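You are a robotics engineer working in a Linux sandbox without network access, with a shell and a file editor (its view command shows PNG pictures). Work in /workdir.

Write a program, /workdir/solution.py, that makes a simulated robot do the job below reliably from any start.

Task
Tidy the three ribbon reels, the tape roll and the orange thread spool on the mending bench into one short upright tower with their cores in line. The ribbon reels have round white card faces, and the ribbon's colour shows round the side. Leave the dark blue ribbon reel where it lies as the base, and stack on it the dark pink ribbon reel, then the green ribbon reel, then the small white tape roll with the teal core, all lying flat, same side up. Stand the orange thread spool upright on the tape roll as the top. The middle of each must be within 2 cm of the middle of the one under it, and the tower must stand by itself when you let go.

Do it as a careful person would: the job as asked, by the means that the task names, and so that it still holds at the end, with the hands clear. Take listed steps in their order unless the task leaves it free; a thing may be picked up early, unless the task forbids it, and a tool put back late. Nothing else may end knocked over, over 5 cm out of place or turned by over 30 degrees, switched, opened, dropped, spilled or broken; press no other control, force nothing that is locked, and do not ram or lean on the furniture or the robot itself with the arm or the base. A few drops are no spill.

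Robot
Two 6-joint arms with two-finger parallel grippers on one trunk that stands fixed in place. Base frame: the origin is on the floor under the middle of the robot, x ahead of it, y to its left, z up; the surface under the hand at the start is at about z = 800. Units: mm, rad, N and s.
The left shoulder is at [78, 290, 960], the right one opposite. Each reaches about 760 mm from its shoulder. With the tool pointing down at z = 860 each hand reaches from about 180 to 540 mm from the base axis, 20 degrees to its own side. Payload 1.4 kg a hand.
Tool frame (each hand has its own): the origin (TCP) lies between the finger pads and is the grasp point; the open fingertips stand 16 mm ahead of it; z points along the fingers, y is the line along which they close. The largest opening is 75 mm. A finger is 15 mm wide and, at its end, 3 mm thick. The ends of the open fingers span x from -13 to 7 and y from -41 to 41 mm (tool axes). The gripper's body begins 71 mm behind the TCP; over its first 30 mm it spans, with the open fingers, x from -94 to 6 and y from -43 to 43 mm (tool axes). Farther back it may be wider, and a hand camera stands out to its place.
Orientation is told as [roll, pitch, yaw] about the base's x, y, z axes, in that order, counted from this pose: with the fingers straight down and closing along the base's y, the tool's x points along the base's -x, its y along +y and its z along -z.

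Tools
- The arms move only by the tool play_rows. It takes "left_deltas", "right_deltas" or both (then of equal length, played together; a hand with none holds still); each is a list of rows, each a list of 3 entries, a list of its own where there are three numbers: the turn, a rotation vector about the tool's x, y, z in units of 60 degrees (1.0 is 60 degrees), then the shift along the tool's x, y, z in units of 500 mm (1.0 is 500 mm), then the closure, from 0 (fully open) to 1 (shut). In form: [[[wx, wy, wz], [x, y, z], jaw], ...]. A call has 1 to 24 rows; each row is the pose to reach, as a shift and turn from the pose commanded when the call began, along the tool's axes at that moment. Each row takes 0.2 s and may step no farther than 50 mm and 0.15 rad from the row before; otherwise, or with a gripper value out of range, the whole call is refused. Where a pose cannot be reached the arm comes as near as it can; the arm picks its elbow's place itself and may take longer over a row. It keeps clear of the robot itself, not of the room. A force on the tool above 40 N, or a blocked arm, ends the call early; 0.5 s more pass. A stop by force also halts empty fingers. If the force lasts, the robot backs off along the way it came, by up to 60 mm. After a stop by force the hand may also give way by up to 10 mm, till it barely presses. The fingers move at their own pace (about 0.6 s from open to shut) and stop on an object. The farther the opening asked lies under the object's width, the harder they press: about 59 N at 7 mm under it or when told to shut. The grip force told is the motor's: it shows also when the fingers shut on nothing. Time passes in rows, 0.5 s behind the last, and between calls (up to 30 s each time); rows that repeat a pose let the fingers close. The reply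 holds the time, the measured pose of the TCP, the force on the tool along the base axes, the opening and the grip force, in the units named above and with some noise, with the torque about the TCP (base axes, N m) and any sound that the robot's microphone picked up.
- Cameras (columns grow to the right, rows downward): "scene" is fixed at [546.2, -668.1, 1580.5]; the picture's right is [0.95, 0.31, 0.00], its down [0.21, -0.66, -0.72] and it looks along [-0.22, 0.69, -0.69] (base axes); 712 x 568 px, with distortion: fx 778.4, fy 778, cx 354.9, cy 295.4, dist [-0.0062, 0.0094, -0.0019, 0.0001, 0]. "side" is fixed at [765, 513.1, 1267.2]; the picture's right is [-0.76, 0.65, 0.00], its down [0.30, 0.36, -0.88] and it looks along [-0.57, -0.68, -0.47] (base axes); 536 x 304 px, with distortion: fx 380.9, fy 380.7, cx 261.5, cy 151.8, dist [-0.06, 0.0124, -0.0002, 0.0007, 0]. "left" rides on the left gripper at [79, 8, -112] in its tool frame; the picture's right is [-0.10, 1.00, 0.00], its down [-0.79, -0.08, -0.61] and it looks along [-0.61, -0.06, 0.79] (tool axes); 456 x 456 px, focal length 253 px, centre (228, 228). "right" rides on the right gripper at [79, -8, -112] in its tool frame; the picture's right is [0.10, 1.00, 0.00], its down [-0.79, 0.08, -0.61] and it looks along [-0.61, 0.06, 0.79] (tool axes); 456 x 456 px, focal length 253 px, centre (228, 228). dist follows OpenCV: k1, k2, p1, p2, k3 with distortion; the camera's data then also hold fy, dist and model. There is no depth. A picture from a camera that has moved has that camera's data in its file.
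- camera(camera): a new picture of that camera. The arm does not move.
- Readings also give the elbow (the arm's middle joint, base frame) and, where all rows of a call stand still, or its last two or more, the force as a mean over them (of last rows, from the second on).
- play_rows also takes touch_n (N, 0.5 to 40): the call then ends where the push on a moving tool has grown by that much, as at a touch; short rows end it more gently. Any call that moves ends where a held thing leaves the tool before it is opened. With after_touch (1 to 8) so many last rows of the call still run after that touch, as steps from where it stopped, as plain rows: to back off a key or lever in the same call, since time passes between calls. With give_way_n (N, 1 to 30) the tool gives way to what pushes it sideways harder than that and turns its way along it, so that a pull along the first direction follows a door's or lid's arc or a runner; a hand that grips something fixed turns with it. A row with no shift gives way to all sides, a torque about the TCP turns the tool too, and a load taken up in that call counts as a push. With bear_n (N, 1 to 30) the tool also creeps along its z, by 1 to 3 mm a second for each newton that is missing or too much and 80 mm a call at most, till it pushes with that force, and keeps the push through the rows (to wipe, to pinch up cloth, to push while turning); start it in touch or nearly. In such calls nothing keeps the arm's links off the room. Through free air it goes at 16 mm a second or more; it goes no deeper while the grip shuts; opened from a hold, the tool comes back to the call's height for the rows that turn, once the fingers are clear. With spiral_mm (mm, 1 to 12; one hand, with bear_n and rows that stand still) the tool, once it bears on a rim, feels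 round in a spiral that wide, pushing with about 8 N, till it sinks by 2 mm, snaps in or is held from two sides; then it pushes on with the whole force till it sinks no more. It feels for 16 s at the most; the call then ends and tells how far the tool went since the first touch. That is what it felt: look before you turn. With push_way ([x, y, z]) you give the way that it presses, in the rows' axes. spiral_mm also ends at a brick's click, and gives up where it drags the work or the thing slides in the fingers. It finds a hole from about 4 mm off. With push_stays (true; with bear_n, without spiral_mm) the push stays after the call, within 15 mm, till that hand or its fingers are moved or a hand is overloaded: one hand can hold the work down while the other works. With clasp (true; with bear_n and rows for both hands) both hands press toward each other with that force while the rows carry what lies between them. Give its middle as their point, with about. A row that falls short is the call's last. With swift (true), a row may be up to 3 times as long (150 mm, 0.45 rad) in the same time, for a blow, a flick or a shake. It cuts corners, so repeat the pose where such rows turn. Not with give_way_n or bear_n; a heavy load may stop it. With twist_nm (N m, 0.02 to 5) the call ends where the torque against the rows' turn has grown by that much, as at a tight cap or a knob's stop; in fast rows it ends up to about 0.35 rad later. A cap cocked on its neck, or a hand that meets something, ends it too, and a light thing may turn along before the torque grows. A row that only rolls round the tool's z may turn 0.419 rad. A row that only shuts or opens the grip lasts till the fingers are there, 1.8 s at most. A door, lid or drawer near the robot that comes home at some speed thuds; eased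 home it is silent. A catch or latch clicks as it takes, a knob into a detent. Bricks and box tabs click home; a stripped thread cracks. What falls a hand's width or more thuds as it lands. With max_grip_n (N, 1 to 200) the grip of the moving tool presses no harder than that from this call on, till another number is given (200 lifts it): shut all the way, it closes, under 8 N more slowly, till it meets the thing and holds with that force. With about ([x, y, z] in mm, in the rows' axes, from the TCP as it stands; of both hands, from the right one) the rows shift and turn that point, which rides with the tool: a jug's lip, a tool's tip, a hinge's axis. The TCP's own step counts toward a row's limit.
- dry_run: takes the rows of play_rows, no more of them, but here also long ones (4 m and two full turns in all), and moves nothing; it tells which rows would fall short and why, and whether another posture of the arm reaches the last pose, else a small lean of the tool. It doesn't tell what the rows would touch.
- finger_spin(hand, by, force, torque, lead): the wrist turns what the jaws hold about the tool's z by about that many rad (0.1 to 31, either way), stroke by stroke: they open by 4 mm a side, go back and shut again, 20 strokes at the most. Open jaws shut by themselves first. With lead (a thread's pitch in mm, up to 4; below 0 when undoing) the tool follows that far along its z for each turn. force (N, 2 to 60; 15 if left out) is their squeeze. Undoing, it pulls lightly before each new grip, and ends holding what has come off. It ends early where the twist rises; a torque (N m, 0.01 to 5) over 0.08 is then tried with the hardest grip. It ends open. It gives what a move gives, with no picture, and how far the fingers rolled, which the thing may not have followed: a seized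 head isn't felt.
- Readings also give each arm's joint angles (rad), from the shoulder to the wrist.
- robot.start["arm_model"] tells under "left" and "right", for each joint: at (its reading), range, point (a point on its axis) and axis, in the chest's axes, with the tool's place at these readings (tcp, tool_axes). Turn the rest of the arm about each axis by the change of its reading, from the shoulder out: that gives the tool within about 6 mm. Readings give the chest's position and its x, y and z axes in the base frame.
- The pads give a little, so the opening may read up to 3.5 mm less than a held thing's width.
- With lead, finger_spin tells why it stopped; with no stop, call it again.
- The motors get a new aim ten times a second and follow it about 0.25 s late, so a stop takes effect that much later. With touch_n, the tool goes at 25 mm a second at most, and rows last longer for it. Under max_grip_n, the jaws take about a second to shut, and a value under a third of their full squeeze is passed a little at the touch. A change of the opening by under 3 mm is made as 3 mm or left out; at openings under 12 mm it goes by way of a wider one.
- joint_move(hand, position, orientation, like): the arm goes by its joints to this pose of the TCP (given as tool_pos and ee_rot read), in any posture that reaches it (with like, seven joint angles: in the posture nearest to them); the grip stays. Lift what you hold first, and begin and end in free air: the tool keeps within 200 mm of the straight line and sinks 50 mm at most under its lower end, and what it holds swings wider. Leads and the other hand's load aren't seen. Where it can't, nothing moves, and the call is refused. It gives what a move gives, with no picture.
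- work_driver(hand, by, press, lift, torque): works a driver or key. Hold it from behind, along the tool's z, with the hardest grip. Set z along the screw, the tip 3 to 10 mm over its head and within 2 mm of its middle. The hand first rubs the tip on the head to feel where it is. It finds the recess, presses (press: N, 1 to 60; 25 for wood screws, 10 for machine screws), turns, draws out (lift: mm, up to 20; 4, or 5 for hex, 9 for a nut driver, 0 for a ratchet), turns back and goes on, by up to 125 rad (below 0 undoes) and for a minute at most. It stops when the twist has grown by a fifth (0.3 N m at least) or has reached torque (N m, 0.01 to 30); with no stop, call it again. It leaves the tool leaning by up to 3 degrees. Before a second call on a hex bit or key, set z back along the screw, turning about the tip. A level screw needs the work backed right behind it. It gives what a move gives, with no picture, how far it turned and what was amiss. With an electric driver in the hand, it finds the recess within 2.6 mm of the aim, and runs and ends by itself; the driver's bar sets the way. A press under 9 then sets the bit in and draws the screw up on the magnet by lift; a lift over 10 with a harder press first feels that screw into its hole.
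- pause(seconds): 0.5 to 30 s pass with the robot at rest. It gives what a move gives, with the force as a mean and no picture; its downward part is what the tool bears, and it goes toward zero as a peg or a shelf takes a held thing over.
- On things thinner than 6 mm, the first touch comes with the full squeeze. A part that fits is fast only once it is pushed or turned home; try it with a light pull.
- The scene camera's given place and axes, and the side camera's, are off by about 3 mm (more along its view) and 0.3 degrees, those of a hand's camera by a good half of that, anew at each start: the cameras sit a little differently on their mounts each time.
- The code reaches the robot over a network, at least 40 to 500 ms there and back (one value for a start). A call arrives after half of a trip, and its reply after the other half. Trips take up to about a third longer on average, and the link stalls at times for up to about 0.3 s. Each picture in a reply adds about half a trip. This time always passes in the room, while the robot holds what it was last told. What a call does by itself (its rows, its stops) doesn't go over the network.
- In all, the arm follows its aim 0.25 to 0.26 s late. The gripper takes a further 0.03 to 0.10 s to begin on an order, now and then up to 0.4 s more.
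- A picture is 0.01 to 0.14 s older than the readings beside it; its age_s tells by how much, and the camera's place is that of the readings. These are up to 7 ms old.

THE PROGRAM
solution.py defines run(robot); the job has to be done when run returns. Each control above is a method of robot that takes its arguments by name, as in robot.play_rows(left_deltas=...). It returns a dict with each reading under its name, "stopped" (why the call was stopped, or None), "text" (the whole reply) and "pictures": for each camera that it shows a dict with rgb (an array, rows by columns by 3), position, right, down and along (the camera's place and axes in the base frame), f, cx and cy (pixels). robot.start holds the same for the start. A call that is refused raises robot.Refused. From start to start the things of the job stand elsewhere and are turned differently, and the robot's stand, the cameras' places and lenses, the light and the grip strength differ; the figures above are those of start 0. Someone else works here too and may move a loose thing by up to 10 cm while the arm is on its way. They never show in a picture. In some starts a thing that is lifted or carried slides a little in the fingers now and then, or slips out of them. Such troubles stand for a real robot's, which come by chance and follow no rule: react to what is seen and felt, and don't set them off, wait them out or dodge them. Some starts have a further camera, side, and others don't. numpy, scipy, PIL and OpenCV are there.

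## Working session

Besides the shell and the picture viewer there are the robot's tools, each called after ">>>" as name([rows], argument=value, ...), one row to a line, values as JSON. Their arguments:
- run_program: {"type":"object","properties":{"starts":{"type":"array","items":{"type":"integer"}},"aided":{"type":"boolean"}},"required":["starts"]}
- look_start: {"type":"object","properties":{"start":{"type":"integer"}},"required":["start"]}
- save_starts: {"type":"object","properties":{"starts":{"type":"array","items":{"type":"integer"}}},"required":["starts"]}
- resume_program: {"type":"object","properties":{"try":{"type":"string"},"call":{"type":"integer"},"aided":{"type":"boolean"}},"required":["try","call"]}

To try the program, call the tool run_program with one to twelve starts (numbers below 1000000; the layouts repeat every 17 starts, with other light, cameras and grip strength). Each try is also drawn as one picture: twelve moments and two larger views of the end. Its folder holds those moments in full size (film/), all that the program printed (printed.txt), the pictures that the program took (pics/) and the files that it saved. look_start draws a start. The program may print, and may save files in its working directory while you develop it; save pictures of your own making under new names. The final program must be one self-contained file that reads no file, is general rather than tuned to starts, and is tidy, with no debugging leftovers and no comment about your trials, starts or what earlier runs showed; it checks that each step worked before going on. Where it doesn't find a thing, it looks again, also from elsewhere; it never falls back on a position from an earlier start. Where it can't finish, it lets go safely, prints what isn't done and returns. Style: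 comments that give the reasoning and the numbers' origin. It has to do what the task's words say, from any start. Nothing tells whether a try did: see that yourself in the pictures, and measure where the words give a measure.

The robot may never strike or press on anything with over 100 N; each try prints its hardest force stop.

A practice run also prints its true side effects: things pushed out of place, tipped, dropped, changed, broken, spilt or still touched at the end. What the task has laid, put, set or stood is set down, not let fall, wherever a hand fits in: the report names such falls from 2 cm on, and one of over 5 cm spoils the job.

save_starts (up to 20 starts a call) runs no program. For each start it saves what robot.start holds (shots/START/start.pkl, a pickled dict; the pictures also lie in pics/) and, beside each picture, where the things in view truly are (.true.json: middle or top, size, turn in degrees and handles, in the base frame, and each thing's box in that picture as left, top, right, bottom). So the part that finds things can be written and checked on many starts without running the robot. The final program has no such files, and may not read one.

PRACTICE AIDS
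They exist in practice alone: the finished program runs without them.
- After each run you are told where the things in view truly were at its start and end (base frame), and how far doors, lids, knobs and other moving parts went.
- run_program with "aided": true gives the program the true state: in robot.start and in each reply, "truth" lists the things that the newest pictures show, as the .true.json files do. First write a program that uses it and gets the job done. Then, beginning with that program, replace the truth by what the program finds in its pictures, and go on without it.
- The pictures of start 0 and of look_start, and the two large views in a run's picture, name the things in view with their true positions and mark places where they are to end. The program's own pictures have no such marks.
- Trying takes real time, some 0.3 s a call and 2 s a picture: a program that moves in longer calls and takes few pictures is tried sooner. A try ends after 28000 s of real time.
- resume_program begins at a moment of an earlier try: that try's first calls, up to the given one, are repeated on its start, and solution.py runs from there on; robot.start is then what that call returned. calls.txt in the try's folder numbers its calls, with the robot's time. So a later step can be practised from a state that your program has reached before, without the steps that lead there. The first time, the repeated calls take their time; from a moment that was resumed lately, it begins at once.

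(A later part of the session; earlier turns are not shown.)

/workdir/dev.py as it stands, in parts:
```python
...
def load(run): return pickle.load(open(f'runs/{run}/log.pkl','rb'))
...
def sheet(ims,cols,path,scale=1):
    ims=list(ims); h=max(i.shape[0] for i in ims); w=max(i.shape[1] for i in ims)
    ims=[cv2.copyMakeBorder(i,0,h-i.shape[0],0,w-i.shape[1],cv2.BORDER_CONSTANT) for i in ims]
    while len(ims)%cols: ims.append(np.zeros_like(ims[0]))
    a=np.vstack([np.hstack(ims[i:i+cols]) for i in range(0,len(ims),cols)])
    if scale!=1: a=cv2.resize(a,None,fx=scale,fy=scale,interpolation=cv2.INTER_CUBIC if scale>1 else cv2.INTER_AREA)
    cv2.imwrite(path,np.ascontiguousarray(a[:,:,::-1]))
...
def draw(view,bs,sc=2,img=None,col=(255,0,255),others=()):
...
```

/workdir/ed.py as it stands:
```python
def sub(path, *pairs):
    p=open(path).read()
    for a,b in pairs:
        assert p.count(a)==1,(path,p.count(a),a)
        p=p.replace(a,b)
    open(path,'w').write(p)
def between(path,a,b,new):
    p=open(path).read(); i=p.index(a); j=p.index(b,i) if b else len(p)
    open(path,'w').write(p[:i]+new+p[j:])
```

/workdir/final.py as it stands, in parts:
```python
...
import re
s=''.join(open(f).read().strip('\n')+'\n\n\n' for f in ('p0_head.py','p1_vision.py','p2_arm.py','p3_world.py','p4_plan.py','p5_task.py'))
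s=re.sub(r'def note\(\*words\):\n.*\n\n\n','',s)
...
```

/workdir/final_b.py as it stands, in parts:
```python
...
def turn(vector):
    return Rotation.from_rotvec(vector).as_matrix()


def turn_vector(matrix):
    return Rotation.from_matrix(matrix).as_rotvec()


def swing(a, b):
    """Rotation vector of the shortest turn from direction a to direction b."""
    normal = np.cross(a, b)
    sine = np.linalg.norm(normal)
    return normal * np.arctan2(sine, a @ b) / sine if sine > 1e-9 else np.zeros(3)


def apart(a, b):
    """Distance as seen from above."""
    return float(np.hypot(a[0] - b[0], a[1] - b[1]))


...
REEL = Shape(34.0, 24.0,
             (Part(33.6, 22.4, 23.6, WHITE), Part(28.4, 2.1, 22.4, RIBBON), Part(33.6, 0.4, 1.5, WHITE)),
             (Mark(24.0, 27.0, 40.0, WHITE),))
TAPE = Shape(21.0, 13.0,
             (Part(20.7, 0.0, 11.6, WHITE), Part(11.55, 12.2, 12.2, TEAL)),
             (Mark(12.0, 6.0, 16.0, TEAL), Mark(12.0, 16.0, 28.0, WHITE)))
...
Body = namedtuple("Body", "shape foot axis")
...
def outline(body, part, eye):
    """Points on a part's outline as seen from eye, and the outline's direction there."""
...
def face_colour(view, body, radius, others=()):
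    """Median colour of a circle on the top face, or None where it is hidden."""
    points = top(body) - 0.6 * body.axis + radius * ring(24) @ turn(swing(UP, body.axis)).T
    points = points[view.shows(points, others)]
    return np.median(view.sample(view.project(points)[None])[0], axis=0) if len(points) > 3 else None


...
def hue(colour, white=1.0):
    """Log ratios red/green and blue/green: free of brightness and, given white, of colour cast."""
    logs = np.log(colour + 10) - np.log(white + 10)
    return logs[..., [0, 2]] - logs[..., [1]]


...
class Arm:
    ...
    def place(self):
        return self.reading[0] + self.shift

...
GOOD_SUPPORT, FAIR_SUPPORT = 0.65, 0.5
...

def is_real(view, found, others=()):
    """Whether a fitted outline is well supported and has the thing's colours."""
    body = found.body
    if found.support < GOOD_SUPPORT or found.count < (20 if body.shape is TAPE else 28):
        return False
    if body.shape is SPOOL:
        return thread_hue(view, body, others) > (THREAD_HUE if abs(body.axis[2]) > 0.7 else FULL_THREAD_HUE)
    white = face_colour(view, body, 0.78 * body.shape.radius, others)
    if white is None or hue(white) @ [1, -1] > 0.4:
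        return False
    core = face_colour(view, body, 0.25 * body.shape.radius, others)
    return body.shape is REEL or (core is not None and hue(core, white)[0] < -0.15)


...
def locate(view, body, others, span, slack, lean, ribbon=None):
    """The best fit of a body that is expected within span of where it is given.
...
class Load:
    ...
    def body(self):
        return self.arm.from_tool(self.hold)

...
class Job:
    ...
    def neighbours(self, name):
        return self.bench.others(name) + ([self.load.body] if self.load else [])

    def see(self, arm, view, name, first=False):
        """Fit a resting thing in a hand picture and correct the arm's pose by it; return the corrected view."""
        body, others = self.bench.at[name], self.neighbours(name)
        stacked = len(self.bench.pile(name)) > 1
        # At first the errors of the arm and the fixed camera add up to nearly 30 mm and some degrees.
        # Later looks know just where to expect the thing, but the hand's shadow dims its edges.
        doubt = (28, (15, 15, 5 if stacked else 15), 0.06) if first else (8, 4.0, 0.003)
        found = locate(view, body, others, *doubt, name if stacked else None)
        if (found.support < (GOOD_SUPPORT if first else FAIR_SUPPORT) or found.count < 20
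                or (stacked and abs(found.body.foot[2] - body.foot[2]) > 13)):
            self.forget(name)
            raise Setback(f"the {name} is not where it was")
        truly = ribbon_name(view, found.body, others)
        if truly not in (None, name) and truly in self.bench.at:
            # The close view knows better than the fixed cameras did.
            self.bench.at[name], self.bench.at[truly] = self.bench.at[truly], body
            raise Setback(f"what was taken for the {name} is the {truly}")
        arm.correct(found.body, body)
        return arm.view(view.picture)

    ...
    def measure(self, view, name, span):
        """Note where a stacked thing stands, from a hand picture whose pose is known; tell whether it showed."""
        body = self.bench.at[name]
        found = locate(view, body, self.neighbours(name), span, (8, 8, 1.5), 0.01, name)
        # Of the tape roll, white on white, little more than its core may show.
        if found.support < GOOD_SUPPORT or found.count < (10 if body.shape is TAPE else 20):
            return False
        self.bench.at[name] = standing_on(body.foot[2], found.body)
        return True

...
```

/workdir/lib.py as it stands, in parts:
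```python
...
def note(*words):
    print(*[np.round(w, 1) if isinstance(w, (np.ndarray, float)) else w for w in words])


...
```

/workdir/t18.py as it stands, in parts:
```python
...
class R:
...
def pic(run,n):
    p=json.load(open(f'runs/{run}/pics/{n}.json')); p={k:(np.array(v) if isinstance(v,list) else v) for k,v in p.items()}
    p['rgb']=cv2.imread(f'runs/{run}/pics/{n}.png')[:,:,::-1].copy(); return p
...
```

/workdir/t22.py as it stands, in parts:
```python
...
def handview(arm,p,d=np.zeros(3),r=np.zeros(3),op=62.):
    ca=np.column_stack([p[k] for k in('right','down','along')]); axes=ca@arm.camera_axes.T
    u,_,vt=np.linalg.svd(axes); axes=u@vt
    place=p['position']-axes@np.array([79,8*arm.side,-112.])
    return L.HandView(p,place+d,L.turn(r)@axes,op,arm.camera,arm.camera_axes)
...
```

View /workdir/viz/a.png

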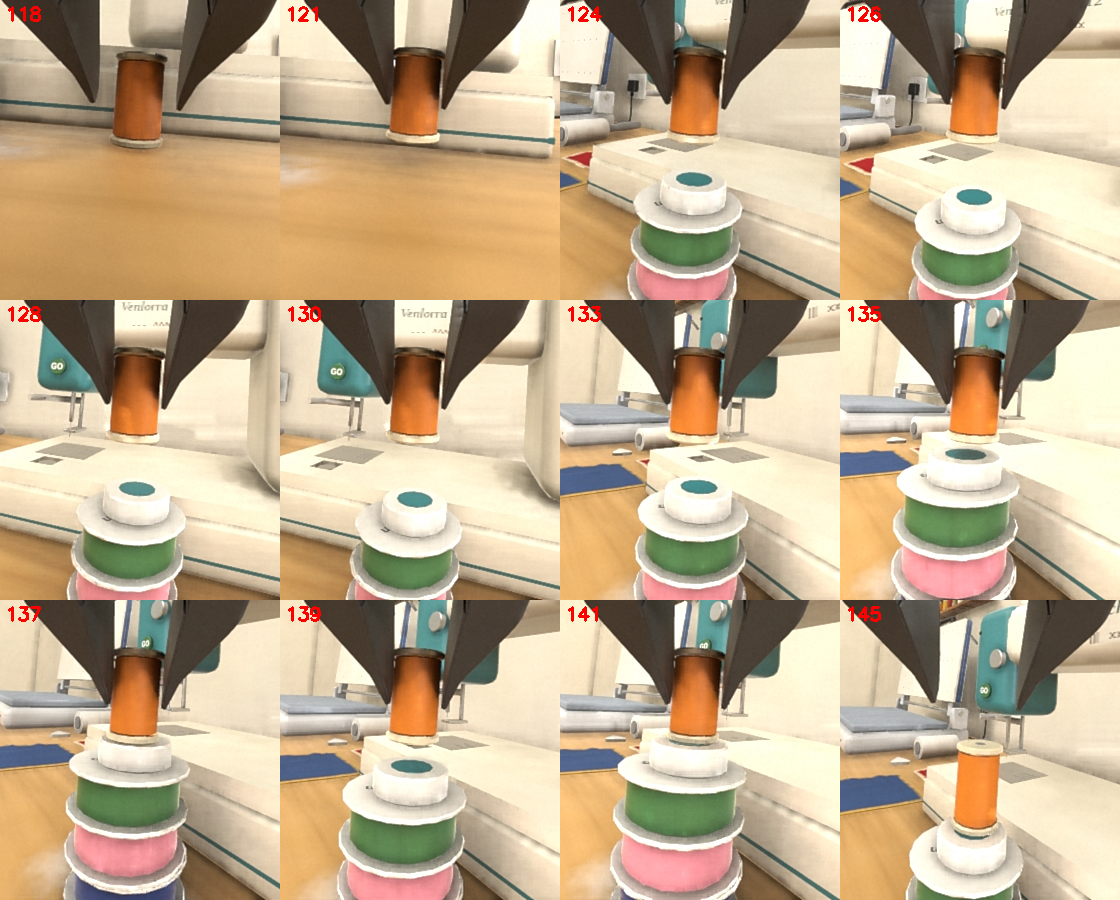

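```bash
cd /workdir && cat > t33.py <<'E'
from t18 import *
from t22 import handview
run='024_start8513'
j=L.Job(R(pickle.load(open('shots/13/start.pkl','rb'))))
B=lambda s,x,y,z:L.Body(s,np.array([x,y,z],float),L.UP)
at={'blue reel':B(L.REEL,641,12,800),'pink reel':B(L.REEL,640,12,824),'green reel':B(L.REEL,638,10,848),'tape roll':B(L.TAPE,639,8,872)}
oth=lambda n:[b for k,b in at.items() if k!=n]
arm=j.arms[1]; ims=[]
for n in (124,128,133):
    p=pic(run,f'{n}_right'); v=handview(arm,p,op=27.)
    f=L.locate(v,at['green reel'],oth('green reel'),28,(15,15,5),.06,'green reel')
    lev=L.turn(L.swing(f.body.axis,L.UP)); place=at['green reel'].foot-lev@(f.body.foot-v.place)
    v=handview(arm,p,place-v.place,L.turn_vector(lev),27.)
    t=L.locate(v,at['tape roll'],oth('tape roll'),12,(8,8,1.5),.01,'tape roll')
    print(n,'green',round(f.support,2),f.count,'tape',t.body.foot-at['tape roll'].foot,round(t.support,2),t.count, 'burnt',(p['rgb'].min(2)>248).mean())
    ims.append(cv2.rotate(draw(v,[t.body],4,others=oth('tape roll'))[0:720,560:1260],cv2.ROTATE_180))
sheet(ims,3,'viz/a.png',.6)
E
python3 t33.py
```

```text
124 green 0.9 80 tape [1.77 0.33 0.38] 0.64 32 burnt 0.0021737457679285935
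128 green 0.81 71 tape [ 2.13  0.09 -0.05] 0.56 28 burnt 0.009844375192366882
133 green 0.92 82 tape [1.79 0.66 0.32] 0.78 39 burnt 0.007083910433979686
```

View /workdir/viz/a.png

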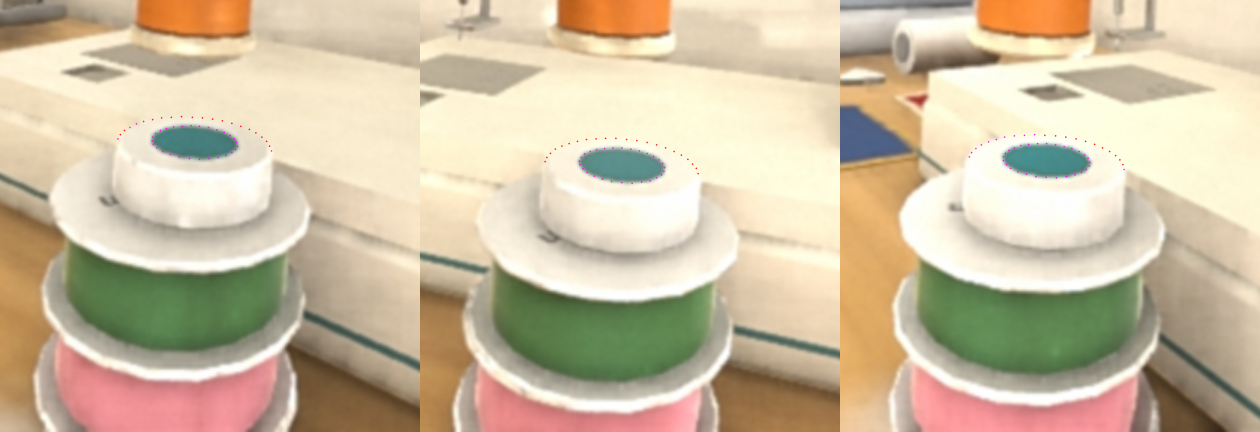

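```bash
cd /workdir && cat > t34.py <<'E'
from t18 import *
from t22 import handview
import glob,os
from multiprocessing import Pool
B=lambda s,x,y,z:L.Body(s,np.array([x,y,z],float),L.UP)
def one(d):
    cv2.setNumThreads(1)
    run=d[5:]; s=int(d.split('start')[1])
    j=L.Job(R(pickle.load(open(f'shots/{s%17}/start.pkl','rb')))); x,y=j.bench.at['blue reel'].foot[:2]
    at={'blue reel':B(L.REEL,x,y,800),'pink reel':B(L.REEL,x,y,824),'green reel':B(L.REEL,x,y,848),'tape roll':B(L.TAPE,x,y,872)}
    oth=lambda n:[b for k,b in at.items() if k!=n]
    rows=[]
    for f in sorted(glob.glob(d+'/pics/*_left.png')+glob.glob(d+'/pics/*_right.png'))[2:]:
        n=os.path.basename(f)[:-4]; arm=j.arms[n.endswith('right')]; p=pic(run,n); v=handview(arm,p,op=62.)
        if L.apart(v.place,[x,y])>70 or v.place[2]<895: continue
        g=L.locate(v,at['green reel'],oth('green reel'),28,(15,15,5),.06,'green reel')
        if g.support<.65 or g.count<20: continue
        lev=L.turn(L.swing(g.body.axis,L.UP)); place=at['green reel'].foot-lev@(g.body.foot-v.place)
        v=handview(arm,p,place-v.place,L.turn_vector(lev),62.)
        t=L.locate(v,at['tape roll'],oth('tape roll'),12,(8,8,1.5),.01,'tape roll')
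        c=L.face_colour(v,t.body,5.,oth('tape roll'))
        rows.append((s,n,round(t.support,2),t.count,None if c is None else round(float(L.hue(c)[0]),2)))
    return rows
if __name__=='__main__':
    with Pool(2) as P: rows=sum(P.map(one,sorted(glob.glob('runs/02[34]_*'))),[])
    teal=[r for r in rows if r[4] is not None and r[4]<-.15]; rest=[r for r in rows if r not in teal]
    print(len(teal),'with teal; weakest',sorted(teal,key=lambda r:r[2])[:14])
    print(len(rest),'without; most points',sorted(rest,key=lambda r:-r[3])[:14])
E
export OMP_NUM_THREADS=1 OPENBLAS_NUM_THREADS=1; time python3 t34.py
```

```text
Still running in the background as job /tmp/bash_jobs.1000/871041141853 (pid 9738).
```

```bash
cd /workdir; J=/tmp/bash_jobs.1000/871041141853; ls $J; cat $J/rc $J/stdout $J/stderr 2>/dev/null; ps -eo pid,stat,time,pcpu,cmd | grep -E "t34|python" | grep -v grep; md5sum solution.py final_b.py
```

```text
pid
stderr
stdout
waiter
00ae8f7890a9b21a9d8293b7a1372b7a  solution.py
00ae8f7890a9b21a9d8293b7a1372b7a  final_b.py
```

```bash
cd /workdir && kill -- -$(cat /tmp/bash_jobs.1000/871041141853/pid); python3 - <<'E'
from ed import sub
sub('t34.py',("    with Pool(2) as P: rows=sum(P.map(one,sorted(glob.glob('runs/02[34]_*'))),[])\n","    import sys; rows=sum(map(one,sorted(glob.glob(f'runs/{sys.argv[1]}_*'))),[])\n"))
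E
export OMP_NUM_THREADS=1 OPENBLAS_NUM_THREADS=1; (timeout 540 python3 t34.py 023 > /tmp/o23 2>&1 &  timeout 540 python3 t34.py 024 > /tmp/o24 2>&1; wait); cat /tmp/o23 /tmp/o24
```

```text
45 with teal; weakest [(8502, '142_right', 0.63, 29, -0.48), (8504, '085_left', 0.63, 33, -0.35), (8510, '102_left', 0.63, 32, -0.38), (8510, '134_right', 0.63, 22, -0.36), (8501, '087_left', 0.65, 36, -0.36), (8500, '083_left', 0.69, 38, -0.21), (8509, '111_left', 0.76, 41, -0.26), (8500, '089_left', 0.79, 37, -0.46), (8500, '111_right', 0.82, 41, -0.48), (8500, '113_right', 0.82, 40, -0.43), (8503, '104_left', 0.82, 41, -0.24), (8508, '111_right', 0.82, 41, -0.16), (8511, '097_left', 0.88, 45, -0.46), (8502, '137_right', 0.89, 41, -0.6)]
73 without; most points [(8502, '104_left', 0.94, 51, 0.03), (8502, '108_left', 0.91, 49, 0.04), (8503, '098_left', 0.8, 45, -0.02), (8502, '106_left', 0.68, 40, 0.11), (8502, '112_left', 0.74, 40, -0.11), (8502, '144_right', 0.75, 36, 0.11), (8511, '120_left', 0.68, 36, 0.05), (8501, '117_right', 0.69, 35, 0.08), (8508, '078_left', 0.53, 31, -0.07), (8500, '115_right', 0.6, 30, 0.07), (8508, '113_right', 0.59, 30, 0.12), (8503, '126_right', 0.63, 29, 0.12), (8509, '162_right', 0.58, 29, 0.09), (8507, '103_left', 0.5, 28, -0.1)]
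47 with teal; weakest [(8513, '128_right', 0.58, 29, -0.43), (8513, '124_right', 0.64, 32, -0.52), (8519, '119_right', 0.64, 29, -0.18), (8535, '085_left', 0.64, 34, -0.31), (8516, '094_left', 0.65, 34, -0.39), (8513, '135_right', 0.66, 35, -0.19), (8513, '130_right', 0.7, 35, -0.51), (8513, '126_right', 0.71, 35, -0.63), (8515, '117_right', 0.72, 34, -0.56), (8520, '147_right', 0.74, 32, -0.48), (8531, '093_left', 0.74, 39, -0.28), (8519, '098_left', 0.75, 39, -0.17), (8545, '093_left', 0.75, 39, -0.28), (8512, '086_left', 0.77, 41, -0.25)]
62 without; most points [(8528, '106_left', 0.96, 51, -0.08), (8519, '091_left', 0.89, 50, -0.01), (8528, '109_left', 0.94, 50, -0.08), (8515, '091_left', 0.92, 48, -0.08), (8520, '113_left', 0.87, 46, -0.11), (8512, '081_left', 0.8, 44, -0.03), (8513, '141_right', 0.81, 44, 0.07), (8512, '111_right', 0.77, 41, 0.09), (8518, '116_right', 0.76, 39, -0.06), (8545, '118_left', 0.71, 37, 0.11), (8518, '120_right', 0.69, 36, 0.11), (8528, '111_left', 0.71, 36, 0.09), (8516, '125_right', 0.7, 35, 0.07), (8531, '122_right', 0.7, 35, 0.03)]
```

```bash
cd /workdir && python3 - <<'E'
from ed import sub
sub('p3_world.py',
("""def is_real(view, found, others=()):
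""",
"""def has_teal_core(view, body, others):
    white, core = (face_colour(view, body, part * TAPE.radius, others) for part in (0.78, 0.25))
    return white is not None and core is not None and hue(core, white)[0] < -0.15


def is_real(view, found, others=()):
"""),
("""    core = face_colour(view, body, 0.25 * body.shape.radius, others)
    return body.shape is REEL or (core is not None and hue(core, white)[0] < -0.15)
""",
"""    return body.shape is REEL or has_teal_core(view, body, others)
"""))
sub('p5_task.py',
("""        body = self.bench.at[name]
        found = locate(view, body, self.neighbours(name), span, (8, 8, 1.5), 0.01, name)
""",
"""        body, others = self.bench.at[name], self.neighbours(name)
        found = locate(view, body, others, span, (8, 8, 1.5), 0.01, name)
"""),
("""        # Of the tape roll, white on white, little more than its core may show.
        if found.support < GOOD_SUPPORT or found.count < (10 if body.shape is TAPE else 20):
""",
"""        # Of the tape roll, white on white, only the core may show, which is half of its outline.
        support = FAIR_SUPPORT if body.shape is TAPE and has_teal_core(view, found.body, others) else GOOD_SUPPORT
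        if found.support < support or found.count < (10 if body.shape is TAPE else 20):
"""))
E
cat p0_head.py p1_vision.py p2_arm.py p3_world.py p4_plan.py p5_task.py > lib.py
sed -i "s/'burnt',(p\['rgb'\].min(2)>248).mean()/'teal',L.has_teal_core(v,t.body,oth('tape roll'))/" t33.py && python3 t33.py
python3 final.py && diff final_b.py solution.py; cp solution.py final_c.py; md5sum solution.py; grep -c "note(" solution.py; awk 'length>120' solution.py | wc -l; python3 -c "print([(n,n%17) for n in (17013,17030,17012,17002,17004,17009,17001,17011,17016,17005,17010,17007)])"
```

```text
124 green 0.9 80 tape [1.77 0.33 0.38] 0.64 32 teal True
128 green 0.81 71 tape [ 2.13  0.09 -0.05] 0.56 28 teal True
133 green 0.92 82 tape [1.79 0.66 0.32] 0.78 39 teal True
702a703,707
> def has_teal_core(view, body, others):
>     white, core = (face_colour(view, body, part * TAPE.radius, others) for part in (0.78, 0.25))
>     return white is not None and core is not None and hue(core, white)[0] < -0.15
> 
> 
713,714c718
<     core = face_colour(view, body, 0.25 * body.shape.radius, others)
<     return body.shape is REEL or (core is not None and hue(core, white)[0] < -0.15)
---
>     return body.shape is REEL or has_teal_core(view, body, others)
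1409,1412c1413,1417
<         body = self.bench.at[name]
<         found = locate(view, body, self.neighbours(name), span, (8, 8, 1.5), 0.01, name)
<         # Of the tape roll, white on white, little more than its core may show.
<         if found.support < GOOD_SUPPORT or found.count < (10 if body.shape is TAPE else 20):
---
>         body, others = self.bench.at[name], self.neighbours(name)
>         found = locate(view, body, others, span, (8, 8, 1.5), 0.01, name)
>         # Of the tape roll, white on white, only the core may show, which is half of its outline.
>         support = FAIR_SUPPORT if body.shape is TAPE and has_teal_core(view, found.body, others) else GOOD_SUPPORT
>         if found.support < support or found.count < (10 if body.shape is TAPE else 20):
1d764e3ccff5d4e2c214ccc5a51691d5  solution.py
0
0
[(17013, 13), (17030, 13), (17012, 12), (17002, 2), (17004, 4), (17009, 9), (17001, 1), (17011, 11), (17016, 16), (17005, 5), (17010, 10), (17007, 7)]
```

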